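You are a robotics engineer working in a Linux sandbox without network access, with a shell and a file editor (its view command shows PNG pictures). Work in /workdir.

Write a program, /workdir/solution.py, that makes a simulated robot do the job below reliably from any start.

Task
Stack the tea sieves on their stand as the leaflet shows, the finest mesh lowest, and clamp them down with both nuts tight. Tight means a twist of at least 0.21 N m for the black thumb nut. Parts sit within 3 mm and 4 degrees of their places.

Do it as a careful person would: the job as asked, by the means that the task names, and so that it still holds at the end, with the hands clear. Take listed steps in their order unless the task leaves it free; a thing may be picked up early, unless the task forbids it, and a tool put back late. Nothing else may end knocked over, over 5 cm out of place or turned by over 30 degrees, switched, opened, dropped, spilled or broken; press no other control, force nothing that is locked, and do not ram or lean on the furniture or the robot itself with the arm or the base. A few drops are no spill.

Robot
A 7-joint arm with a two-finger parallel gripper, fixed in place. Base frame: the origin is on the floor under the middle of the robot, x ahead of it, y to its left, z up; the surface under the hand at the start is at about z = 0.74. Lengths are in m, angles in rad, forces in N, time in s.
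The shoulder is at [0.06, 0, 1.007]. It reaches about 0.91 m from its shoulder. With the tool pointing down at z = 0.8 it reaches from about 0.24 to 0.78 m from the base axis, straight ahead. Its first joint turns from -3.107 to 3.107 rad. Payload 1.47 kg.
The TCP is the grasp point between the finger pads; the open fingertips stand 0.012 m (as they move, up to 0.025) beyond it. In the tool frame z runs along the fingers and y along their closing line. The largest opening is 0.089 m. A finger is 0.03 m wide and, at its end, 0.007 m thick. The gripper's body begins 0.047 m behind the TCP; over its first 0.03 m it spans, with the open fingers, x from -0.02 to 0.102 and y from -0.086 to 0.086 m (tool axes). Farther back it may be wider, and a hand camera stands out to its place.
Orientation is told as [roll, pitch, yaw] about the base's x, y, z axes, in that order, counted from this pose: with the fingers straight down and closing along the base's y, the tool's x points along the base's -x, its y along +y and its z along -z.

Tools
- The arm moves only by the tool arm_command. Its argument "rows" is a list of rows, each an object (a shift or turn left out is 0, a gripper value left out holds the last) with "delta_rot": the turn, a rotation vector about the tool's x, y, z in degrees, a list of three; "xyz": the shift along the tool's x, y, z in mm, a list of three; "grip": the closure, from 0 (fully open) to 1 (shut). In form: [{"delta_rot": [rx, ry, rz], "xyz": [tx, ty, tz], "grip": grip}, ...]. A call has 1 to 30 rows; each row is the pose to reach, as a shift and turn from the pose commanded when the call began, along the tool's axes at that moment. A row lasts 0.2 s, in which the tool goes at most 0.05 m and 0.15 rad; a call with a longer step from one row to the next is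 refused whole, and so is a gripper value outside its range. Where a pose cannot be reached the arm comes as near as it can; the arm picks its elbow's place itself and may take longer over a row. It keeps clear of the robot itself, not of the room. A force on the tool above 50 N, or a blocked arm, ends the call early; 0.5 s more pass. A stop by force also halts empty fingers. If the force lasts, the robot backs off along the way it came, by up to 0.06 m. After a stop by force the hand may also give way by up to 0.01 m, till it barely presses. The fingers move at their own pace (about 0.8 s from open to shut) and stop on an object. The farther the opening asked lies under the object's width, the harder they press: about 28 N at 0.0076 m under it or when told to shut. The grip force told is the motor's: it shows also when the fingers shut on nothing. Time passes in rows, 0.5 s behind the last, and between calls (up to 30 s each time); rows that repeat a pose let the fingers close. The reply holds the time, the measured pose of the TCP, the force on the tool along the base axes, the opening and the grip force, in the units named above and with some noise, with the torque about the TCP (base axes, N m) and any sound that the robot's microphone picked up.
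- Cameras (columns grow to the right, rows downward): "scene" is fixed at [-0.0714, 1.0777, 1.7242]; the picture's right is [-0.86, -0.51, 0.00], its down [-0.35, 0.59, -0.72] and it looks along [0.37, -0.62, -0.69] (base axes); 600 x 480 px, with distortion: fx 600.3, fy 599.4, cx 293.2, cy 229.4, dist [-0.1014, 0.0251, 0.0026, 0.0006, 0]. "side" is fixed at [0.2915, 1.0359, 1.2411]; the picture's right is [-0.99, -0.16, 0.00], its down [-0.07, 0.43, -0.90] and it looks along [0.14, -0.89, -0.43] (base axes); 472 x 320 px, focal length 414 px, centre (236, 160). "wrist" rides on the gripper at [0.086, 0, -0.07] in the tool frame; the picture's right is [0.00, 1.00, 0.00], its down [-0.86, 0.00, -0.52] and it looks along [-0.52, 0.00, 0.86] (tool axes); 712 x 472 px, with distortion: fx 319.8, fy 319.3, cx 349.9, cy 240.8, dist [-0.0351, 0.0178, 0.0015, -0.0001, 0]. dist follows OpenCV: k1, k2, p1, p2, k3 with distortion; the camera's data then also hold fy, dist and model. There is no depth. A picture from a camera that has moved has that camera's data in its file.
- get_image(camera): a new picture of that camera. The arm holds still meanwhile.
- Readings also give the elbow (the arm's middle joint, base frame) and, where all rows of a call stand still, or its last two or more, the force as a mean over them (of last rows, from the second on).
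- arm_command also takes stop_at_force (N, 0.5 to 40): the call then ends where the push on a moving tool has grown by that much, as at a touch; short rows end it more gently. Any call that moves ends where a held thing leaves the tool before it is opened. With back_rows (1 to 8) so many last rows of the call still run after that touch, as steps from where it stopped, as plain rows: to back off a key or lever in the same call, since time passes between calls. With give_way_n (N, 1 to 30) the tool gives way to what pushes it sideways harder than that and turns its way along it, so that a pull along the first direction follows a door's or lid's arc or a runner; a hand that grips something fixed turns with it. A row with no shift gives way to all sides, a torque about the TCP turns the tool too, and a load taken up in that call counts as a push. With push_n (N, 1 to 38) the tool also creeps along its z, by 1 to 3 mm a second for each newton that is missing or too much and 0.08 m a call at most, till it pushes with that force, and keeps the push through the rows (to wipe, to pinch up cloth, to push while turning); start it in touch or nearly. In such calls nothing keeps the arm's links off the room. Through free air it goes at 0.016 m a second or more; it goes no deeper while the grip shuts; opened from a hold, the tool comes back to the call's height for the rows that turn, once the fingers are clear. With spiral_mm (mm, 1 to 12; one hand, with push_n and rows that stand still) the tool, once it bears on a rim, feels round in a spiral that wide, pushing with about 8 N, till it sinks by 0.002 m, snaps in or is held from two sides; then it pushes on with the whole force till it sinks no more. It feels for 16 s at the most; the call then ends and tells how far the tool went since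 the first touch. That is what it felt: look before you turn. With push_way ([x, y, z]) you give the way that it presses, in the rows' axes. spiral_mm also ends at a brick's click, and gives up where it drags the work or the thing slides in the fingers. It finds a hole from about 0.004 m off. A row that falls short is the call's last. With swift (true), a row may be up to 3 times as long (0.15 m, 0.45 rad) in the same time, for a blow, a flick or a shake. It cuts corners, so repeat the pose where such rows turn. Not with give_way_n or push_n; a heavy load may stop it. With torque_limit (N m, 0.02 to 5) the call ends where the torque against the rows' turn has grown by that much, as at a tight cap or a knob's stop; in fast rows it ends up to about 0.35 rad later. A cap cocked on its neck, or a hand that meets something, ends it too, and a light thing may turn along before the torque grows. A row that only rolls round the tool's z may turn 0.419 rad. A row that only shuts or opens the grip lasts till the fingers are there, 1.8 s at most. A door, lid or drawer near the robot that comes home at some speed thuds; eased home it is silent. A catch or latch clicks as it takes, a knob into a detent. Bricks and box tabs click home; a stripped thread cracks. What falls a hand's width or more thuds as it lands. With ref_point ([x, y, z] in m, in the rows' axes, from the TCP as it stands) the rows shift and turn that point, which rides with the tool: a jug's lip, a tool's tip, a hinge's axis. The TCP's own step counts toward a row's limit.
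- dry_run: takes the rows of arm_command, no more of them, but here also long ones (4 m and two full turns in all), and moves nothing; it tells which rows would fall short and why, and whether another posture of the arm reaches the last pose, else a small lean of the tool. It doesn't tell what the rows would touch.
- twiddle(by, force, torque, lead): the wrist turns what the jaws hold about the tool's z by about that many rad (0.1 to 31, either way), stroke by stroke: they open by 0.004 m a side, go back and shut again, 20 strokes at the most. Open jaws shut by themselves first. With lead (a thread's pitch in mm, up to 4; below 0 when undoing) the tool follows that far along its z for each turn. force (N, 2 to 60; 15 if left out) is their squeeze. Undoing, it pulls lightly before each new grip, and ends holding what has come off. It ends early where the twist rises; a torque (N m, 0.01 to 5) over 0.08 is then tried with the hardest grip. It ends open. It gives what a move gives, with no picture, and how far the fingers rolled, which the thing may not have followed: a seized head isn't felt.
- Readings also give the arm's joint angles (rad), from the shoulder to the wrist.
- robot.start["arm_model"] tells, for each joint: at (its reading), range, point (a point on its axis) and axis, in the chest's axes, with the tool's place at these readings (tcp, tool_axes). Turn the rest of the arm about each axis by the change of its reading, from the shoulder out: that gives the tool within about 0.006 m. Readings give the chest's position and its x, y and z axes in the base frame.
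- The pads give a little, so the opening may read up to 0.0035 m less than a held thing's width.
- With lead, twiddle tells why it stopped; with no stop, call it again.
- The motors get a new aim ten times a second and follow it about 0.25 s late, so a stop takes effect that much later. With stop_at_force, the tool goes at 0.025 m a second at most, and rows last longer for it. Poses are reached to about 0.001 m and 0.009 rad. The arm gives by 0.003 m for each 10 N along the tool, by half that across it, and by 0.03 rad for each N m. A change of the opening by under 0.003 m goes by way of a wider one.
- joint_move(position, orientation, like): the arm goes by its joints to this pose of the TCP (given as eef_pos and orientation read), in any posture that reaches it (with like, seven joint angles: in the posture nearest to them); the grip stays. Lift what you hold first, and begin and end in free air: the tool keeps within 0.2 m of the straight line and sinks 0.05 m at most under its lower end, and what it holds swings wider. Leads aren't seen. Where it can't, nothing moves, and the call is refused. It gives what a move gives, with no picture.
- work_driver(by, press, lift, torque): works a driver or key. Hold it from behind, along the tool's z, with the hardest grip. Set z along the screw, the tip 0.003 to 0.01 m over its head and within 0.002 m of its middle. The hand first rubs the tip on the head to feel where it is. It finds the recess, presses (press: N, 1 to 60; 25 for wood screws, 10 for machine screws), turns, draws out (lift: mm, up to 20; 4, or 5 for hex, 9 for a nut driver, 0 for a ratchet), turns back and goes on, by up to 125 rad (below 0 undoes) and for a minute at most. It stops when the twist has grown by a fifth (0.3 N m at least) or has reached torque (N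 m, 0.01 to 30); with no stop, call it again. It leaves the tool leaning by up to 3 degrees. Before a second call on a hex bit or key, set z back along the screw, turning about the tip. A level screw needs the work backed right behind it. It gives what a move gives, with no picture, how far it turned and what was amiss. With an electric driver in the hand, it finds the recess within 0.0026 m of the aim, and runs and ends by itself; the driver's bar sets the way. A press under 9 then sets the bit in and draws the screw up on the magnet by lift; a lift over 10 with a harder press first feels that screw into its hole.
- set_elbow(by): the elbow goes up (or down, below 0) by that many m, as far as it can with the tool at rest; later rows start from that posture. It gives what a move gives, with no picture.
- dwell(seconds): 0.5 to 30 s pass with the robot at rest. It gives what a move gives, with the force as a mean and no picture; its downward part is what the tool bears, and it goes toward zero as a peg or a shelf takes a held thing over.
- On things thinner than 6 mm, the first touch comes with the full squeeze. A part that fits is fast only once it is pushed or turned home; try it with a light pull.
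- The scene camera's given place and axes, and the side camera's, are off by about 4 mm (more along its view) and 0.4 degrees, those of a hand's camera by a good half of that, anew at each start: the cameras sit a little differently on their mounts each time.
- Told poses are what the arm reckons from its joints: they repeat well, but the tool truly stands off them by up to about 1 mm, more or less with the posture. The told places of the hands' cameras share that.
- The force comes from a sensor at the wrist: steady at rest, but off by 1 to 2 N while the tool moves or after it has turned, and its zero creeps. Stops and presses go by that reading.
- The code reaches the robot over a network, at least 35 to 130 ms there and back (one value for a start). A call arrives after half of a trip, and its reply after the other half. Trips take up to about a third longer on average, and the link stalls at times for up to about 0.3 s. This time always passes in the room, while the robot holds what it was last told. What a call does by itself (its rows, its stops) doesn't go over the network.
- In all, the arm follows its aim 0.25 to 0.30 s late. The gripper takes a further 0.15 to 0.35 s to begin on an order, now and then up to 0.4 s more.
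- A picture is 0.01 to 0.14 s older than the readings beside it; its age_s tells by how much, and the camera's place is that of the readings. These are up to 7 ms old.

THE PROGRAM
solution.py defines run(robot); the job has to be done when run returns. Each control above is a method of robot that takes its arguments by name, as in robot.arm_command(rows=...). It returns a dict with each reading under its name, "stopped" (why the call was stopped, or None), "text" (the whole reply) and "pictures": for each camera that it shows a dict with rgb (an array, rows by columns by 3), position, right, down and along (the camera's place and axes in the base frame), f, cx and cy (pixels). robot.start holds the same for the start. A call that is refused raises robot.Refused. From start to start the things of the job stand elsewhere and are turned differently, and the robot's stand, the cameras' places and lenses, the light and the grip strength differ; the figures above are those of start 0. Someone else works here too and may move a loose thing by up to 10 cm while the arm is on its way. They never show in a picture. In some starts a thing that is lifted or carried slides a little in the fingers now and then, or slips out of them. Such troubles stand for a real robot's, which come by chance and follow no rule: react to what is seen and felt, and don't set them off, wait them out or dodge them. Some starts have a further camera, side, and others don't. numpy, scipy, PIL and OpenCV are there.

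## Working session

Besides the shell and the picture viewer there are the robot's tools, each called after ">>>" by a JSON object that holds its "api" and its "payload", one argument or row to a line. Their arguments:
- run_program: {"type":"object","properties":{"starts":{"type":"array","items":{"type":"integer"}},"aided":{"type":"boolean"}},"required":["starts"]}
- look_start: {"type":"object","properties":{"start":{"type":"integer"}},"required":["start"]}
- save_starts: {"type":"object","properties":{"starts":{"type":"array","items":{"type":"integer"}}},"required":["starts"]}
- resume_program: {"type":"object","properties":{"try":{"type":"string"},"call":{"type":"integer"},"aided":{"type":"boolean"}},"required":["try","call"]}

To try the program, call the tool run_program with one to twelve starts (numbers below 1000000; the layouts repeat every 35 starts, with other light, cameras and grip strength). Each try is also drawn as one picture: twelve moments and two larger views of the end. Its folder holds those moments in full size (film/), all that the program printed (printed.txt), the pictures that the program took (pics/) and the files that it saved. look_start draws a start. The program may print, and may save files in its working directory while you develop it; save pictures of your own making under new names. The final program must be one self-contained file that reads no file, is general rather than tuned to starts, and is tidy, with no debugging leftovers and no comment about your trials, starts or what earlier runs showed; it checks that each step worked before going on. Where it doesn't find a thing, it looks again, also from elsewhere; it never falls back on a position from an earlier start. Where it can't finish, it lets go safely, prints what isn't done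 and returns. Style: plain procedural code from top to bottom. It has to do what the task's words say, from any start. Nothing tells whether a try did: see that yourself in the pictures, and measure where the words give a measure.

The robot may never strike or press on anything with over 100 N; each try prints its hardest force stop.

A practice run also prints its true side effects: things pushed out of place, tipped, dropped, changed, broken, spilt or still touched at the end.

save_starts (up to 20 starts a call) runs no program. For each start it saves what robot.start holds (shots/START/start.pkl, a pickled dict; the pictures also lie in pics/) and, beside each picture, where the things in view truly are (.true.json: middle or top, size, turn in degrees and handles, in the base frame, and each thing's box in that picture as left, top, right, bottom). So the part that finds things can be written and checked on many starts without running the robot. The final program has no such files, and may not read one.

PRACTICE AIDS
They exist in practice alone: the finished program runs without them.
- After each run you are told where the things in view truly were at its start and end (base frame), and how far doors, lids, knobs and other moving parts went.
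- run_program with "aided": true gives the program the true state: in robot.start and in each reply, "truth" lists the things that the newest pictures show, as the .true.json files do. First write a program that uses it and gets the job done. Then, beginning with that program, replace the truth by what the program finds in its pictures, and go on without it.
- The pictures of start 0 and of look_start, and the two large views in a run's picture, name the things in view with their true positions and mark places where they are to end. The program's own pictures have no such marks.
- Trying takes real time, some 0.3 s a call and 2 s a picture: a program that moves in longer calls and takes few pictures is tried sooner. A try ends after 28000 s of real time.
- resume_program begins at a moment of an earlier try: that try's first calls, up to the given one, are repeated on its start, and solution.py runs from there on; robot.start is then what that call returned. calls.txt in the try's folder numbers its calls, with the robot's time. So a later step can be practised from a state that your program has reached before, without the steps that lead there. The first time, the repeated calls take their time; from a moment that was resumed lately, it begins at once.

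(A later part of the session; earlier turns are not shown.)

View /workdir/view/a.png

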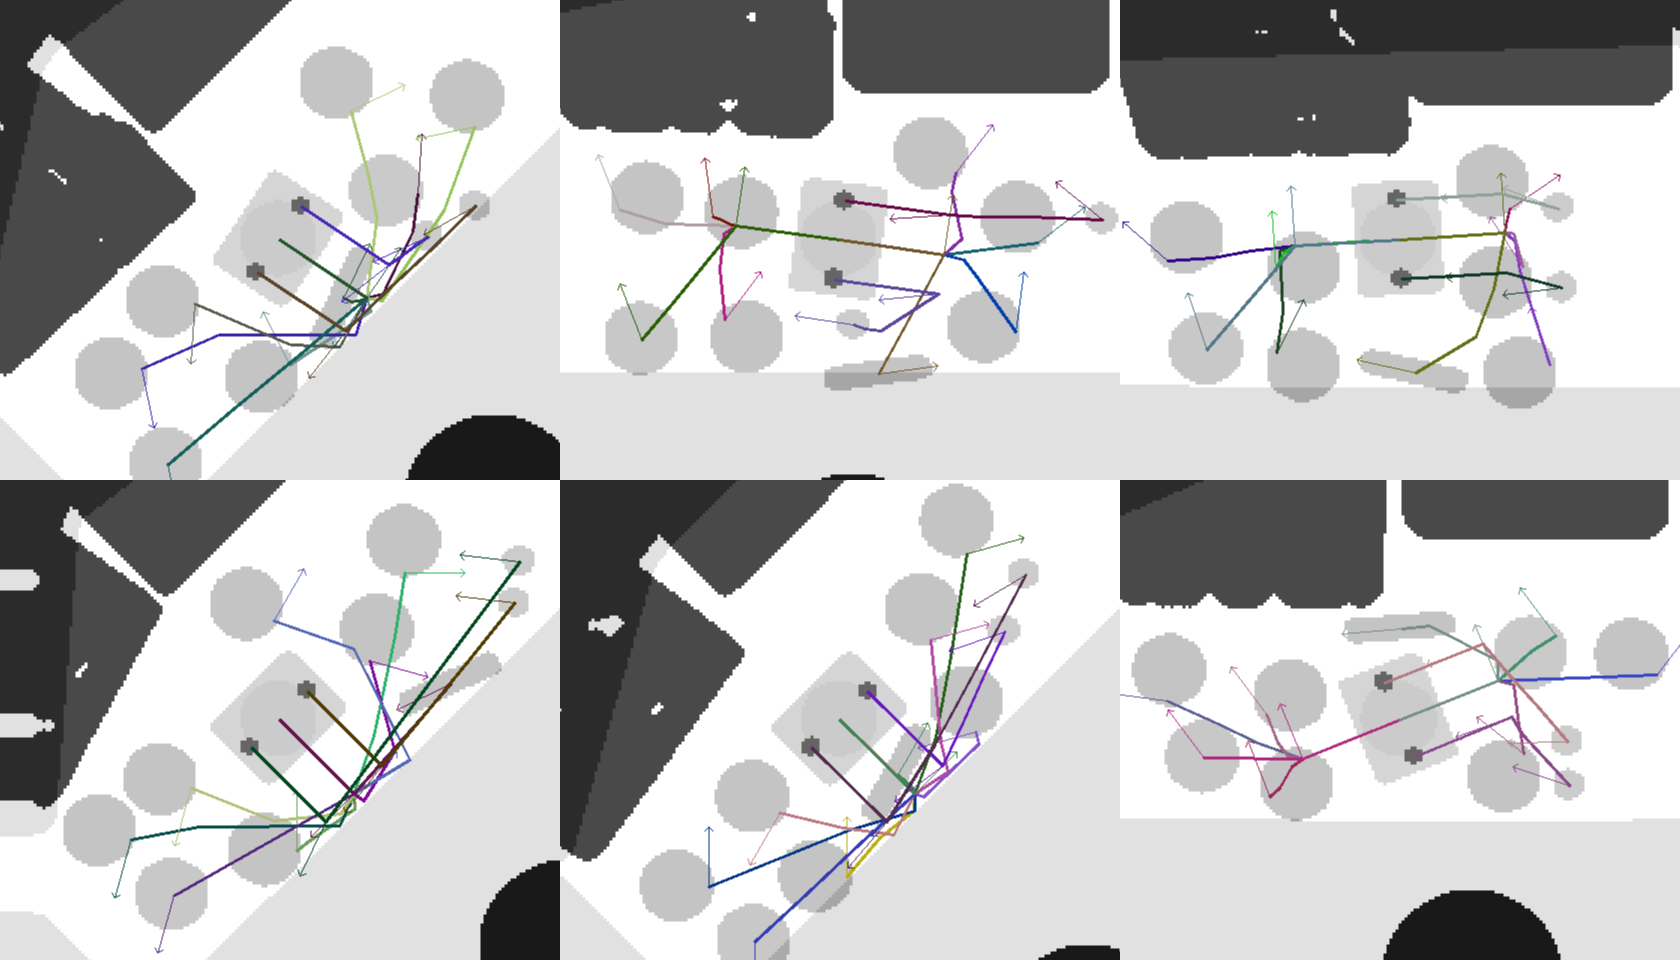

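```bash
cd /workdir; wc -l src/*.py; cat src/a_head.py src/b_move.py
```

```text
   84 src/a_head.py
  126 src/b_move.py
   93 src/c_see.py
  117 src/d_fit.py
  107 src/e_find.py
  177 src/f_plan.py
  361 src/g_job.py
 1065 total
"""Stack the tea sieves on their stand, finest mesh lowest, and clamp them with both thumb nuts.

A thing is a dict: its kind, the middle of its top (place) and its axes. A station is a pose of the
tool as (x, y, z, spin), where spin is the turn of the last joint; the tool points straight down
there, or leans outward just enough to reach.
"""
import math

import cv2
import numpy as np
from scipy import ndimage
from scipy.spatial.transform import Rotation

UP = np.array([0.0, 0.0, 1.0])
FLIP = np.diag([1.0, -1.0, -1.0])

# The robot.
SHOULDER = np.array([0.06, 0.0, 1.007])
TOOL_DOWN = np.diag([-1.0, 1.0, -1.0])
UPPER_ARM, FOREARM, WRIST_OFFSET, TOOL_LENGTH = 0.2977, 0.3512, 0.076, 0.247
STRETCH = 0.64              # farthest distance from shoulder to wrist that is used
SPIN_LIMIT = 2.7            # farthest turn of the last joint that is used
OPENING = 0.089
CAMERA = np.array([0.0857, 0.0, -0.071])
CAMERA_AXES = np.array([[0.0, -0.8558, -0.5173], [1.0, 0.0, 0.0], [0.0, -0.5173, 0.8558]])
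FINGER_EDGES = np.array([[(16.06, 51.75, -5.4), (16.06, 51.75, 6.6)], [(16.06, 49.0, 9.18), (16.06, 46.5, 9.1)],
                         [(10.0, 44.4, 9.64), (-8.0, 44.4, 9.64)], [(-13.76, 44.4, 2.6), (-13.76, 44.4, -14.4)],
                         [(16.06, 52.64, -22.4), (16.06, 52.64, -11.4)]]) / 1000
HAND = np.array([(x, y, 0.025) for x in (-0.012, 0.012) for y in (-0.016, 0.016)]
                + [(x, y, -0.047) for x in (-0.033, 0.0, 0.033) for y in (-0.05, -0.017, 0.017, 0.05)]
                + [(0, -0.04, -0.025), (0, 0.04, -0.025), (0, -0.07, -0.05), (0, 0.07, -0.05)]
                + [(0.06, 0, -0.06), (0.08, 0, -0.055), (0.1, -0.01, -0.06), (0.1, 0.01, -0.06)])

# The kit. Heights are counted from the table.
TABLE = 0.74
TABLE_RGB = np.array([0.82, 1.0, 0.89], np.float32)
CUPS = ["pan", "black", "yellow", "green", "blue", "red"]       # the leaflet's order, from below
WALL_RGB = {"black": (0.22, 0.25, 0.24), "yellow": (0.95, 0.79, 0.25), "green": (0.27, 0.5, 0.33),
            "blue": (0.22, 0.39, 0.61), "red": (0.67, 0.27, 0.25)}
RIM, LID_RIM, SPIGOT = 0.051, 0.016, 0.006
PLATE, PLATE_TOP, RING_TOP = (0.085, 0.062), 0.014, 0.022
BAR, BAR_THICKNESS = (0.08, 0.011), 0.008
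ROD, ROD_RADIUS, ROD_TOP, LEAD = 0.066, 0.004, 0.193, 0.00125
EASEL_TOP = 0.27
HEIGHT = {"lid": 0.024, "bar": 0.028, "nut": 0.021, **dict.fromkeys(CUPS, 0.028)}
SEATED_TOP = {**{cup: 0.044 + 0.022 * k for k, cup in enumerate(CUPS)}, "lid": 0.172, "bar": 0.184,
              "nut": ROD_TOP + 0.021}

# How each part is held: TCP over its top, opening before the grasp, width read when it is held.
HOLD = {"lid": (0.0095, 0.04, 0.0196), "bar": (0.009, 0.04, 0.022), "nut": (0.0085, 0.044, 0.0268),
        **dict.fromkeys(CUPS, (0.006, 0.022, 0.0046))}

TRAVEL = TABLE + 0.32       # the empty hand clears everything at this height
LIFT = 0.042                # a part is carried this high, just over the loose ones
STAGE = 0.175               # it is raised this far beside the stand
TIGHT = 0.28                # N m; at least 0.21 is asked

state = {}


def unit(vectors):
    return vectors / (np.linalg.norm(vectors, axis=-1, keepdims=True) + 1e-12)


def wrap(angle):
    return (angle + np.pi) % (2 * np.pi) - np.pi


def level(yaw):
    return Rotation.from_euler("z", yaw).as_matrix()


def yaw_of(axes):
    return math.atan2(axes[1, 0], axes[0, 0])


def tilt_of(axes):
    return math.acos(min(1.0, abs(axes[2, 2])))


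def apart(a, b):
    """The level distance between two places."""
    return np.linalg.norm((np.asarray(a)[..., :2] - np.asarray(b)[..., :2]), axis=-1)


# ---------------------------------------------------------------- moving

def azimuth(places):
    return np.arctan2(places[..., 1], places[..., 0] - SHOULDER[0])


def lean_at(places):
    """How far the tool has to lean outward to reach these places."""
    arm = places[..., :3] - SHOULDER
    far, hand = np.linalg.norm(arm, axis=-1), math.hypot(TOOL_LENGTH, WRIST_OFFSET)
    slack = np.arccos(np.clip((far ** 2 + hand ** 2 - STRETCH ** 2) / (2 * far * hand), -1, 1))
    return np.maximum(0, np.arctan2(apart(places, SHOULDER), -arm[..., 2]) - math.atan2(WRIST_OFFSET, TOOL_LENGTH) - slack)


def attitude(stations):
    angles = np.stack([azimuth(stations), -lean_at(stations), -stations[..., 3]], -1)
    return Rotation.from_euler("ZYZ", angles.reshape(-1, 3)).as_matrix().reshape(*angles.shape, 3) @ FLIP


def station(place, heading):
    """The station at a place with the camera's side of the hand toward heading."""
    return np.append(place, wrap(azimuth(place) - heading))


def raised(at, by):
    return at + np.array([0, 0, by, 0])


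def posture(place, axes):
    """Joint angles near a pose, with the elbow up."""
    wrist = place - TOOL_LENGTH * axes[:, 2] - SHOULDER
    turn = math.atan2(wrist[1], wrist[0])
    lean = math.atan2(axes[:, 2] @ level(turn)[:, 0], -axes[2, 2])
    out = math.hypot(*wrist[:2]) - WRIST_OFFSET * math.cos(lean)
    high = wrist[2] - WRIST_OFFSET * math.sin(lean)
    a, b, c = UPPER_ARM, FOREARM, min(math.hypot(out, high), STRETCH)
    shoulder = math.atan2(out, high) - math.acos((a * a + c * c - b * b) / (2 * a * c)) - 0.177
    elbow = np.pi + 0.4 - math.acos((a * a + b * b - c * c) / (2 * a * b))
    return [turn, shoulder, 0.0, elbow, 0.0, np.pi - shoulder - elbow - lean, float(wrap(turn - yaw_of(axes)))]


def note(reply, pose=None):
    """Keep a reply, and the pose that the next rows will count from."""
    state["reply"] = reply
    if pose is None or reply["stopped"]:
        pose = np.array(reply["eef_pos"]), Rotation.from_euler("xyz", reply["orientation"]).as_matrix() @ TOOL_DOWN
    state["place"], state["axes"] = pose
    return not reply["stopped"]


def follow(robot, poses, step=0.048, opening=None, settle=False, **options):
    """Move the tool through poses. False if something stopped it."""
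    dense, place, axes = [], state["place"], state["axes"]
    for goal, goal_axes in poses:
        turn = Rotation.from_matrix(axes.T @ goal_axes).as_rotvec()
        count = max(1, math.ceil(np.linalg.norm(goal - place) / step), math.ceil(np.linalg.norm(turn) / 0.145))
        dense += [(place + (goal - place) * k / count, axes @ Rotation.from_rotvec(turn * k / count).as_matrix())
                  for k in range(1, count + 1)]
        place, axes = goal, goal_axes
    dense += dense[-1:] * settle
    for first in range(0, len(dense), 30):
        rows = [dict(xyz=((place - state["place"]) @ state["axes"] * 1000).tolist(),
                     delta_rot=Rotation.from_matrix(state["axes"].T @ axes).as_rotvec(degrees=True).tolist(),
                     **({} if opening is None else {"grip": 1 - opening / OPENING}))
                for place, axes in dense[first:first + 30]]
        if not note(robot.arm_command(rows=rows, **options), dense[first + len(rows) - 1]):
            return False
    return True


def between(stations):
    """The poses along straight ways from station to station, a row apart."""
    poses = []
    for a, b in zip(stations, stations[1:]):
        turn = abs(b[3] - a[3] - wrap(azimuth(b) - azimuth(a))) + abs(lean_at(b) - lean_at(a))
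        count = max(1, math.ceil(np.linalg.norm((b - a)[:3]) / 0.046), math.ceil(turn / 0.12))
        poses += [(at[:3], attitude(at)) for at in np.linspace(a, b, count + 1)[1:]]
    return poses


def here():
    return station(state["place"], yaw_of(state["axes"]))


def shift(robot, by, **options):
    return follow(robot, [(state["place"] + by, state["axes"])], **options)


def touch(robot, depth, force, step):
    """Go down gently, by depth at most (up, if below 0). True if the tool met something."""
    place, axes = state["place"], state["axes"]
    if shift(robot, -UP * depth, step=step, stop_at_force=force):
        return False
    if apart(place, state["place"]) < 0.002:
        state["place"], state["axes"] = np.array([*place[:2], state["place"][2]]), axes
    return True


def grip(robot, opening):
    note(robot.arm_command(rows=[dict(grip=1 - opening / OPENING)]), (state["place"], state["axes"]))
    return state["reply"]["gripper_width"]


def rise(robot, opening=None):
    """Take the empty hand straight up, clear of everything."""
    if state["place"][2] < TRAVEL - 0.01:
        follow(robot, between([here(), raised(here(), TRAVEL - state["place"][2])]), opening=opening)


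def swing(robot, place, axes):
    """Go to a pose high over the table."""
    rise(robot)
    angles = Rotation.from_matrix(axes @ TOOL_DOWN.T).as_euler("xyz")
    try:
        return note(robot.joint_move(position=place.tolist(), orientation=angles.tolist(), like=posture(place, axes)),
                    (place, axes))
    except robot.Refused:
        return follow(robot, between([here(), station(place, yaw_of(axes))]) + [(place, axes)], settle=True)


def visit(robot, goal, opening):
    """Bring the empty hand to a station from above."""
    over = raised(goal, max(0.0, TRAVEL - goal[2]))
    return swing(robot, over[:3], attitude(over)) and follow(robot, between([over, goal]), opening=opening, settle=True)
```

```bash
cd /workdir; cat src/c_see.py src/d_fit.py
```

```text
# ---------------------------------------------------------------- pictures

def table_colour(rgb):
    """The table's colour in a picture: the commonest greyish green."""
    pixels = cv2.resize(rgb, None, fx=0.125, fy=0.125, interpolation=cv2.INTER_AREA).reshape(-1, 3) + 1
    tints = pixels / pixels[:, 1:2]
    tint = state.get("tint", TABLE_RGB)
    for width in (0.1, 0.07, 0.05, 0.04):
        near = (np.linalg.norm(tints - tint, axis=1) < width) & (pixels[:, 1] > 40)
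        if near.mean() < 0.04:
            return tint * np.median(pixels[:, 1])
        tint = np.median(tints[near], axis=0)
    if near.mean() > 0.2:
        state["tint"] = tint
    return tint * np.median(pixels[near, 1])


def make_view(picture, opening):
    """A picture with its colours set against the table's, its camera's true place, and a mask of all but the hand."""
    rgb = picture["rgb"].astype(np.float32)
    axes = Rotation.from_matrix(np.column_stack([picture["right"], picture["down"], picture["along"]])).as_matrix()
    tool_axes = axes @ CAMERA_AXES.T
    gap = opening / 2
    hand = np.array([(0.09 + 8.5 * gap, 0.06), (0.17 + 11 * gap, 0.19), (0.23 + 14 * gap, 0.36),
                     (0.38 + 12 * gap, 0.47), (0.70 + 5 * gap, 0.76)])
    hand = np.vstack([hand, hand[::-1] * (-1, 1)]) * picture["f"] + (picture["cx"], picture["cy"])
    return dict(picture, img=(rgb * TABLE_RGB / table_colour(rgb)).astype(np.float32), axes=axes,
                position=picture["position"] + tool_axes @ state["mount"],
                tool=(picture["position"] - tool_axes @ CAMERA, tool_axes),
                seen=cv2.fillPoly(np.ones(rgb.shape[:2], np.uint8), [hand.astype(np.int32)], 0))


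def look(robot):
    return make_view(robot.get_image(camera="wrist")["pictures"]["wrist"], state["reply"]["gripper_width"])


def project(view, points):
    q = (points - view["position"]) @ view["axes"]
    depth = np.maximum(q[..., 2], 0.01)
    x, y = np.clip(q[..., 0] / depth, -3, 3), np.clip(q[..., 1] / depth, -3, 3)
    k1, k2, p1, p2, k3 = view.get("dist", (0,) * 5)
    r2 = x * x + y * y
    gain = 1 + r2 * (k1 + r2 * (k2 + r2 * k3))
    u = view["f"] * (x * gain + 2 * p1 * x * y + p2 * (r2 + 2 * x * x)) + view["cx"]
    v = view.get("fy", view["f"]) * (y * gain + p1 * (r2 + 2 * y * y) + 2 * p2 * x * y) + view["cy"]
    return np.stack([u, v], -1)


def sample(view, points):
    """The colours at these points of the room, and whether each is in view."""
    uv = project(view, points).astype(np.float32).reshape(-1, points.shape[-2], 2)
    colours = cv2.remap(view["img"], uv, None, cv2.INTER_LINEAR, borderMode=cv2.BORDER_REPLICATE)
    seen = cv2.remap(view["seen"], uv, None, cv2.INTER_NEAREST)
    return colours.reshape(points.shape), seen.reshape(points.shape[:-1]) > 0


def grid(centre, half, step, z):
    xs, ys = (np.arange(c - half, c + half, step) for c in centre[:2])
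    return np.stack(np.meshgrid(xs, ys, [z], indexing="ij"), -1)[:, :, 0]


def mosaic(views, points):
    """The level plane through these points as seen from above, each spot from the nearest camera."""
    image = np.zeros(points.shape, np.float32)
    best = np.full(points.shape[:2], np.inf)
    for view in views:
        colours, seen = sample(view, points)
        distance = np.where(seen, ((points - view["position"]) ** 2).sum(-1), np.inf)
        image[distance < best] = colours[distance < best]
        best = np.minimum(best, distance)
    return image, np.isfinite(best)


def tint_gap(colours, rgb):
    """How far the hue of these colours lies from the given one."""
    tints = colours / (colours.mean(-1, keepdims=True) + 1e-3)
    return np.linalg.norm(tints - np.float32(rgb) / np.mean(rgb), axis=-1)


def is_table(colours):
    gap = tint_gap(colours, TABLE_RGB)
    return (gap < 0.13) & (gap < tint_gap(colours, (1, 1, 1))) & (colours[..., 1] > 0.3)


def is_grey(colours):
    gap = tint_gap(colours, (1, 1, 1))
    return (gap < 0.16) & (gap < tint_gap(colours, TABLE_RGB))


def is_blue(colours):
    return (colours[..., 2] > 1.15 * colours[..., 1]) & (colours[..., 2] > 1.35 * colours[..., 0])


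# ---------------------------------------------------------------- outlines fitted to pictures

BRIGHT, BLUISH = np.float32([0.5, 0.2, 0.3]), np.float32([-0.6, -1.0, 1.6])


def circle(radius, z, count=72, at=(0.0, 0.0), lobes=0.0):
    """Points of a level outline, counter-clockwise, and the way that it runs at each."""
    angles = (np.arange(count) + 0.5) * 2 * np.pi / count
    radii = radius + lobes * np.cos(6 * angles)
    points = np.column_stack([at[0] + radii * np.cos(angles), at[1] + radii * np.sin(angles), np.full(count, z)])
    return points, unit(np.roll(points, -1, 0) - np.roll(points, 1, 0))


def rectangle(half, z, spacing=0.005):
    corners = np.array([(half[0], -half[1], z), (half[0], half[1], z), (-half[0], half[1], z), (-half[0], -half[1], z)])
    points, ways = [], []
    for a, b in zip(corners, np.roll(corners, -1, 0)):
        count = max(10, int(np.linalg.norm(b - a) / spacing))
        points.append(a + (b - a) * np.linspace(0.12, 0.88, count)[:, None])
        ways.append(np.tile(unit(b - a), (count, 1)))
    return np.vstack(points), np.vstack(ways)


def silhouette(outline, foot, eye):
    """A prism's outline as the eye sees it: its top edge at the back, its foot at the front."""
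    points, ways = outline
    points[((eye - points) * np.cross(ways, UP)).sum(1) > 0, 2] = foot
    return points, ways


def outlines(kind, eye):
    """What shows of a thing, in its own axes: (colour weights, 1 brighter within / -1 darker / 0 a line, outline)."""
    if kind == "pan":
        return [(BRIGHT, 1, circle(RIM + 0.0008, -0.001))]
    if kind in CUPS:
        return [(BRIGHT, 0, circle(RIM, -0.001))]
    if kind == "lid":
        return [(BRIGHT, 1, circle(RIM + 0.0005, -LID_RIM))]
    if kind == "nut":
        return [(BRIGHT, -1, silhouette(circle(0.0149, -0.001, 48, lobes=0.0009), -0.008, eye))]
    if kind == "bar":
        return [(BRIGHT, 1, rectangle(BAR, 0.0))] + [(BRIGHT, -1, circle(0.0048, 0.0, 12, (x, 0.0))) for x in (-ROD, ROD)]
    if kind == "fingers":
        return [(BRIGHT, -1, (np.linspace(a, b, 8) * (1, side, 1), np.tile(unit(b - a) * (side, 1, side), (8, 1))))
                for a, b in FINGER_EDGES for side in (-1, 1)]
    found = [(BLUISH, 1, silhouette(rectangle(PLATE, PLATE_TOP - ROD_TOP, 0.008), -ROD_TOP, eye))]
    for x in (-ROD, ROD):
        for side in (-1, 1):
            across = side * ROD_RADIUS * unit(np.cross(eye - (x, 0, 0), UP))
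            points = (x, 0, 0) + across - UP * np.linspace(0.002, 0.014, 8)[:, None]
            found.append((BRIGHT, 1, (points, np.tile(-side * UP, (8, 1)))))
    return found


def shifted(place, axes, change):
    return place + axes @ change[:3], axes @ Rotation.from_rotvec(change[3:]).as_matrix()


def scan(view, kind, place, axes, spread, reach):
    """How plainly an outline shows at each step across it, and by how many steps each unknown moves it."""
    eye = (view["position"] - place) @ axes
    steps = np.arange(-reach - 15, reach + 16)
    nudged = [shifted(place, axes, change) for change in np.diag(spread) * 0.01]
    answers, slopes = [], []
    for weights, sign, (points, ways) in outlines(kind, eye):
        uv = project(view, place + points @ axes.T)
        along = unit(project(view, place + (points + 1e-4 * ways) @ axes.T) - uv)
        across = along[:, ::-1] * (-1, 1)
        size = np.maximum(0.3, 0.0002 * view["f"] / np.linalg.norm(points - eye, axis=1))[:, None]
        line = uv[:, None] + (across * size)[:, None] * steps[:, None]
        profile = sum(cv2.remap(view["img"], (line + (k * along * size)[:, None]).astype(np.float32), None,
                                cv2.INTER_LINEAR, borderMode=cv2.BORDER_REPLICATE) @ weights for k in (-4, 0, 4)) / 3
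        if sign:
            answer = -sign * 7.5 * ndimage.gaussian_filter1d(profile, 3, order=1)
        else:
            answer = -50 * ndimage.gaussian_filter1d(profile, 5, order=2)
        slope = np.column_stack([((project(view, a + points @ b.T) - uv) * across / size).sum(1) / 0.01 for a, b in nudged])
        seen = cv2.remap(view["seen"], uv[None].astype(np.float32), None, cv2.INTER_NEAREST)[0] > 0
        answers.append(answer[seen, 15:-15])
        slopes.append(slope[seen])
    return np.vstack(answers), np.vstack(slopes)


def fit(views, thing, spread):
    """Move a thing till its outline lies on the pictures; share then tells how much of the outline was found.

    spread tells how far it may be off, along and about its own axes.
    """
    spread, total = np.array(spread, float), np.zeros(6)
    for reach in (70, 25, 12, 10):
        pose = shifted(thing["place"], thing["axes"], total * spread)
        answer, slope = map(np.vstack, zip(*[scan(view, thing["kind"], *pose, spread, reach) for view in views]))
        rows = np.arange(len(answer))
        if len(rows) < 20:
            return dict(thing, share=0.0)
        if reach > 20:
            plain = ndimage.gaussian_filter1d(np.tanh(np.maximum(answer, 0) / 0.3), reach / 20)
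            plain[:, [0, -1]] = 0
            tries = np.random.default_rng(0).normal(size=(3000, 6)) * (spread > 0) * reach / 70
            tries *= np.linspace(0, 1, len(tries))[:, None] ** 0.3
            at = np.clip(np.rint(tries @ slope.T).astype(int) + reach, 0, 2 * reach)
            total += tries[plain[rows, at].mean(1).argmax()]
            continue
        top = answer[:, 1:-1].argmax(1) + 1
        before, peak, after = (answer[rows, top + k] for k in (-1, 0, 1))
        good = (peak > 0.08) & (peak >= before) & (peak >= after)
        offset = top - reach + np.clip(0.5 * (before - after) / np.minimum(before - 2 * peak + after, -1e-9), -1, 1)
        step = np.zeros(6)
        for width in (6, 4, 3, 2, 2, 2):
            weight = good / (1 + ((offset - slope @ step) / width) ** 2)
            step = np.linalg.solve(slope.T @ (slope * weight[:, None]) + 10 * np.eye(6),
                                   slope.T @ (offset * weight) - 10 * total)
        total += step
    place, axes = shifted(thing["place"], thing["axes"], total * spread)
    return dict(thing, place=place, axes=axes, share=np.mean(good & (np.abs(offset - slope @ step) < 3.5)))
```

```bash
cd /workdir; cat src/e_find.py src/f_plan.py
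```

```text
# ---------------------------------------------------------------- finding things

def band(inner, outer, step, half=(0.0, 0.0), yaw=0.0):
    """A stencil of the spots that lie between two distances from a point, or from a turned rectangle."""
    count = int((np.hypot(*half) + outer) / step) + 1
    spots = np.stack(np.meshgrid(*[np.arange(-count, count + 1) * step] * 2, indexing="ij"), -1)
    beyond = np.abs(spots @ level(yaw)[:2, :2]) - half
    distance = np.linalg.norm(np.maximum(beyond, 0), axis=-1) + np.minimum(beyond.max(-1), 0)
    stencil = ((distance >= inner) & (distance <= outer)).astype(np.float32)
    return stencil / stencil.sum()


def mean_over(image, stencil):
    return cv2.filter2D(image.astype(np.float32), -1, stencil, borderType=cv2.BORDER_CONSTANT)


def peaks(score, least, apart):
    found = np.argwhere((score > least) & (score == ndimage.maximum_filter(score, apart)))
    return sorted(map(tuple, found), key=lambda at: -score[at])


def oblongs(inside, outside, half, step, least):
    """Where a rectangle of one colour lies on another: the best spots with their turns."""
    yaws = np.arange(0, np.pi, np.pi / 30)
    scores = np.array([mean_over(inside, band(-1, -0.001, step, half, yaw))
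                       + mean_over(outside, band(0.003, 0.012, step, half, yaw)) for yaw in yaws])
    return [(at, yaws[scores[:, at[0], at[1]].argmax()]) for at in peaks(scores.max(0), least, 41)]


def nearest_view(views, place, radius):
    """The picture that shows a thing best."""
    around = place + circle(radius, 0.0, 24)[0]
    return max(views, key=lambda view: sample(view, around)[1].mean() - np.linalg.norm(view["position"] - place))


def cup_name(views, thing):
    """Which sieve a cup is, by the colour of its inner wall where the pictures show most of it."""
    points = np.vstack([circle(RIM - 0.001, z)[0] for z in (-0.009, -0.013, -0.017)])
    colours, widths = [], []
    for view in views:
        sight = points - (view["position"] - thing["place"]) @ thing["axes"]
        colour, seen = sample(view, thing["place"] + points @ thing["axes"].T)
        colours.append(colour)
        widths.append(seen * (sight * points)[:, :2].sum(1) / (sight ** 2).sum(1))
    colours = np.vstack(colours)[np.argsort(-np.concatenate(widths))[:70]]
    colour = np.median(colours[np.argsort(-tint_gap(colours, (1, 1, 1)))[:30]], axis=0)
    if tint_gap(colour, (1, 1, 1)) < 0.26:
        return "pan" if np.percentile(colours.mean(1), 25) > 0.5 else "black"
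    return min(WALL_RGB, key=lambda name: tint_gap(colour, WALL_RGB[name]))


def refine(view, thing, off=0.005):
    """Fit a thing that lies flat on the table, or else one that leans on something."""
    turn = {"bar": 0.08, "nut": 0.4}.get(thing["kind"], 0)
    flat = dict(thing, place=np.array([*thing["place"][:2], TABLE + HEIGHT[thing["kind"]]]), axes=level(yaw_of(thing["axes"])))
    flat = fit([view], flat, (off, off, 0, 0, 0, turn))
    if flat["share"] > 0.75 or thing["kind"] == "nut":
        return flat
    leaning = fit([view], thing, (off, off, 0.006, 0.12, 0.12, turn))
    return leaning if leaning["share"] > flat["share"] + 0.15 else flat


def find_parts(views, centre, half, step=0.002):
    """All loose parts that these pictures show around a spot, the plainest first."""
    points = grid(centre, half, step, TABLE + 0.025)
    image, seen = mosaic(views, points)
    soft = cv2.GaussianBlur(image, (0, 0), 0.7)
    table, grey, light = is_table(soft) & seen, is_grey(soft) & seen, soft @ BRIGHT
    steel, dark = grey & (light > 0.85), grey & (light <= 0.85)

    line = np.clip((light - cv2.GaussianBlur(light, (0, 0), 2.5)) * 5, 0, 1) * seen
    around = mean_over(table, band(0.056, 0.066, step))
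    cups = mean_over(seen & ~table, band(0.044, 0.051, step)) + around + mean_over(line, band(0.049, 0.0525, step))
    knobs = mean_over(light, band(0, 0.007, step)) / (mean_over(light, band(0.016, 0.03, step)) + 0.01)
    lids = (mean_over(steel, band(0.016, 0.042, step)) + around / 2 - knobs / 2) * (knobs < 0.6)
    nuts = mean_over(dark, band(0, 0.013, step)) + mean_over(table, band(0.021, 0.03, step))
    guesses = [("lid", at, 0.0) for at in peaks(lids * (around > 0.2), 0.8, 31)]
    guesses += [("black", at, 0.0) for at in peaks(cups * (around > 0.3), 1.4, 31)]
    guesses += [("bar", at, yaw) for at, yaw in oblongs(steel, table, BAR, step, 1.3)]
    guesses += [("nut", at, 0.0) for at in peaks(nuts, 1.45, 13)]

    found = []
    for kind, at, yaw in guesses:
        if apart(points[at], state["stand"]["place"]) < 0.05 or any(apart(points[at], t["place"]) < 0.025 for t in found):
            continue
        view = nearest_view(views, points[at], 0.02 if kind == "nut" else 0.06)
        thing = refine(view, dict(kind=kind, place=points[at], axes=level(yaw)))
        if kind in CUPS:
            thing = refine(view, dict(thing, kind=cup_name(views, thing)))
        if thing["share"] > 0.56 and all(apart(thing["place"], t["place"]) > 0.025 for t in found):
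            found.append(thing)
    return sorted(found, key=lambda thing: -thing["share"])


def find_stand(views, centre, half, step=0.004):
    """The stand, by its blue plate. Its place lies midway between the tops of its rods."""
    points = grid(centre, half, step, TABLE + PLATE_TOP)
    image, seen = mosaic(views, points)
    blue, table = is_blue(image) & seen, is_table(image) & seen
    for at, yaw in oblongs(2.0 * blue + 0.7 * (seen & ~blue & ~table), table, PLATE, step, 1.6)[:3]:
        stand = dict(kind="stand", place=points[at] + UP * (ROD_TOP - PLATE_TOP), axes=level(yaw))
        stand = fit([nearest_view(views, points[at], 0.08)], stand, (0.006, 0.006, 0, 0, 0, 0.08))
        if stand["share"] > 0.45:
            return stand
    return None


# ---------------------------------------------------------------- planning

MAP_STEP = 0.005
MAP = grid((0.3, 0.0), 0.9, MAP_STEP, TABLE)


def cells(points):
    index = np.clip(np.rint((points[..., :2] - MAP[0, 0, :2]) / MAP_STEP).astype(int), 0, len(MAP) - 1)
    return index[..., 0], index[..., 1]


def widen(image, by):
    size = 2 * round(by / MAP_STEP) + 1
    return cv2.dilate(image.astype(np.float32), cv2.getStructuringElement(cv2.MORPH_ELLIPSE, (size, size)))


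def footprint(thing):
    if thing["kind"] in ("bar", "stand"):
        local = np.abs((MAP - thing["place"]) @ level(yaw_of(thing["axes"])))
        return (local[..., :2] < (BAR if thing["kind"] == "bar" else PLATE)).all(-1)
    return apart(MAP, thing["place"]) < (0.016 if thing["kind"] == "nut" else RIM)


def hull(points):
    corners = cv2.convexHull(np.int32((points[:, 1::-1] - MAP[0, 0, 1::-1]) / MAP_STEP))
    return cv2.fillConvexPoly(np.zeros(MAP.shape[:2], np.uint8), corners, 1) > 0


def map_room(views):
    """Note where the table is, and what stands on it that isn't part of the job."""
    table, floor = np.zeros((2, *MAP.shape[:2]), bool)
    for view in views:
        colours, seen = sample(view, MAP)
        table |= seen & is_table(colours)
        floor |= seen & (colours[..., 0] > 1.15 * colours[..., 1])
    patches = ndimage.label(ndimage.binary_opening(table, iterations=2))[0]
    top = MAP[patches == 1 + np.bincount(patches.ravel())[1:].argmax()]
    known = widen(np.any([footprint(thing) for thing in [state["stand"], *state["parts"]]], 0), 0.005) > 0
    other = hull(np.vstack([top, SHOULDER + 3 * (top - SHOULDER)])) & ~table & ~floor & ~known
    state["room"] = EASEL_TOP * ndimage.binary_opening(other, iterations=4) + 0.5 * (apart(MAP, np.zeros(2)) < 0.14)
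    state["off table"] = widen(~hull(top), 0.04) > 0


def heights(without):
    """How high everything stands, leaving out one thing: with a narrow margin around it, and with a wide one."""
    stand = state["stand"]
    layers = [state["room"], footprint(stand) * PLATE_TOP, (apart(MAP, stand["place"]) < RIM + 0.002) * state["stack"]]
    layers += [(apart(MAP, seat_of("nut", rod)) < 0.006) * (SEATED_TOP["nut"] if rod in state["nuts"] else ROD_TOP)
               for rod in (-1, 1)]
    layers += [footprint(thing) * (thing["place"][2] - TABLE) for thing in state["parts"] if thing is not without]
    return [widen(np.max(layers, 0), margin) for margin in (0.01, 0.035)]


def underside(held):
    """Points on the underside of a held part, in the tool's axes."""
    depth = -HEIGHT[held["kind"]]
    if held["kind"] == "bar":
        points = np.linspace((-BAR[0], 0, depth), (BAR[0], 0, depth), 8)
    else:
        points = circle(0.01 if held["kind"] == "nut" else RIM, depth, 14)[0]
    return held["place"] + points @ held["axes"].T


def hazard(stations, points, maps):
    """What it costs to be at these stations with these points of the tool: 100 or more where it can't be."""
    spots = stations[..., None, :3] + points @ np.swapaxes(attitude(stations), -1, -2)
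    at = cells(spots)
    hit, near = (spots[..., 2] - TABLE < height[at] for height in maps)
    barred = hit.any(-1) | (apart(stations, np.zeros(2)) < 0.25) | (np.abs(stations[..., 3]) > SPIN_LIMIT)
    return 100 * barred + 100 * hit.mean(-1) + 1.5 * near.any(-1) + 10 * near.mean(-1)


def seat_of(kind, rod=0):
    """Where the middle of a part's top belongs; for a nut, where it starts on its rod."""
    stand = state["stand"]
    return np.array([*(stand["place"] + rod * ROD * stand["axes"][:, 0])[:2], TABLE + SEATED_TOP[kind]])


def catch_of(kind):
    """How far over its seat a part stops if it misses."""
    return {"bar": ROD_TOP + BAR_THICKNESS - SEATED_TOP["bar"], "nut": 0.0}.get(kind, SPIGOT)


def as_held(kind, side):
    """A part in the tool's axes. A cup is held by its wall and lies to that side of the fingers."""
    return dict(kind=kind, place=np.array([0, side * (RIM - 0.0005), HOLD[kind][0]]), axes=FLIP)


def grasp_of(thing, heading, side):
    """The station for a grasp, at the heading nearest to the given one that suits the thing."""
    period = {"bar": np.pi, "nut": np.pi / 3}.get(thing["kind"])
    if period:
        heading += (yaw_of(thing["axes"]) - heading + period / 2) % period - period / 2
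    held = as_held(thing["kind"], side)["place"]
    across = held[1] * level(heading)[:, 1]
    pinch = thing["place"] + across - UP * (across @ thing["axes"][:, 2] + 0.009)
    at = station(pinch + UP * (held[2] + 0.009), heading)
    at[:3] = pinch - attitude(at)[:, 2] * (held[2] + 0.009)
    return at


def hover_of(grasp):
    return raised(grasp, 0.06) - np.append(0.02 * attitude(grasp)[:, 0], 0)


def deliveries(kind, side, rod):
    """The ways to bring a part over its seat: (heading, station beside the stand, station over the seat)."""
    held, stand = as_held(kind, side)["place"], state["stand"]
    over = seat_of(kind, rod) + UP * (catch_of(kind) + 0.016 + held[2])
    headings = [azimuth(over) + 1.6] if kind == "nut" else yaw_of(stand["axes"]) + np.array([0, np.pi])
    ways = []
    for heading in headings:
        place = over + held[1] * level(heading)[:, 1]
        for out in [side * level(heading)[:, 1]] if side else [stand["axes"][:, 1], -stand["axes"][:, 1]]:
            beside = place + out * (STAGE - abs(held[1]))
            beside[2] = TABLE + HEIGHT[kind] + LIFT + held[2]
            ways.append((heading, station(beside, heading), station(place, heading)))
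    return ways


def length_of(steps):
    return np.linalg.norm(steps * (1, 1, 1, 0.12), axis=-1)


def best_route(start, end, points, maps):
    """The cheapest low way between two stations that bends twice at most, and its cost."""
    random = np.random.default_rng(0)
    best = np.linspace(start, end, 4)
    for scatter in (0.2, 0.08, 0.03):
        routes = np.tile(best, (150, 1, 1))
        routes[:, 1:3] += (random.normal(size=(150, 2, 4)) + random.normal(size=(150, 1, 4))) * (1, 1, 0, 5) \
            * np.linspace(0, scatter, 150)[:, None, None]
        legs = np.diff(routes, axis=1)
        stations = routes[:, :3, None] + legs[:, :, None] * np.linspace(0.1, 1, 10)[:, None]
        rate = 1 + hazard(stations, points, maps) + 1.5 * state["off table"][cells(stations)] + 5 * lean_at(stations)
        costs = (rate.mean(-1) * length_of(legs)).sum(-1)
        best = routes[costs.argmin()]
    return best, costs.min()


def make_plan(thing, rod):
    """Choose the grasp and the way to the stand that keep farthest from everything. None if there is no room."""
    kind, maps = thing["kind"], heights(thing)
    low_maps = [np.maximum(height, 0.03) for height in maps]
    on_stack = is_on_stack(thing)
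    count = {"bar": 2, "nut": 6}.get(kind, 24)
    options = []
    for side in (-1, 1) if kind in CUPS else (0,):
        points = np.vstack([HAND, underside(as_held(kind, side))])
        ways = [(*way, 0.1 * hazard(way[1], points, low_maps) + 20 * (lean_at(raised(way[1], way[2][2] - way[1][2]))
                                                                     + lean_at(way[2])) + 10 * (abs(way[2][3]) > SPIN_LIMIT))
                for way in deliveries(kind, side, rod)]
        for heading in yaw_of(state["stand"]["axes"]) + np.arange(count) * 2 * np.pi / count:
            grasp = grasp_of(thing, heading, side)
            cost = 0.1 * (hazard(grasp, HAND, maps) + hazard(hover_of(grasp), HAND, maps))
            cost += lean_at(grasp) * (3 + 10 * abs(math.cos(grasp[3]))) - 30 * (grasp[2] - thing["place"][2] - HOLD[kind][0])
            for final, beside, over, more in ways:
                far = length_of((over if on_stack else beside) - grasp)
                options.append(dict(kind=kind, rod=rod, side=side, grasp=grasp, heading=final, beside=beside, over=over,
                                    points=points, cost=cost + more * (not on_stack), far=far))
    options = sorted(options, key=lambda plan: plan["cost"] + plan["far"] * (1 + 20 * on_stack))
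    if on_stack:
        return dict(options[0], route=None) if options[0]["cost"] < 10 else None
    plans = []
    for plan in options[:40]:
        if len(plans) >= 4 and min(p["cost"] for p in plans) < plan["cost"] + 1.5 * plan["far"] + 0.2:
            break
        route, cost = best_route(raised(plan["grasp"], LIFT), plan["beside"], plan["points"], low_maps)
        plans.append(dict(plan, route=route, cost=plan["cost"] + cost))
    best = min(plans, key=lambda plan: plan["cost"])
    return best if best["cost"] < 9 else None


def is_on_stack(thing):
    return thing["kind"] != "nut" and apart(thing["place"], state["stand"]["place"]) < 0.025
```

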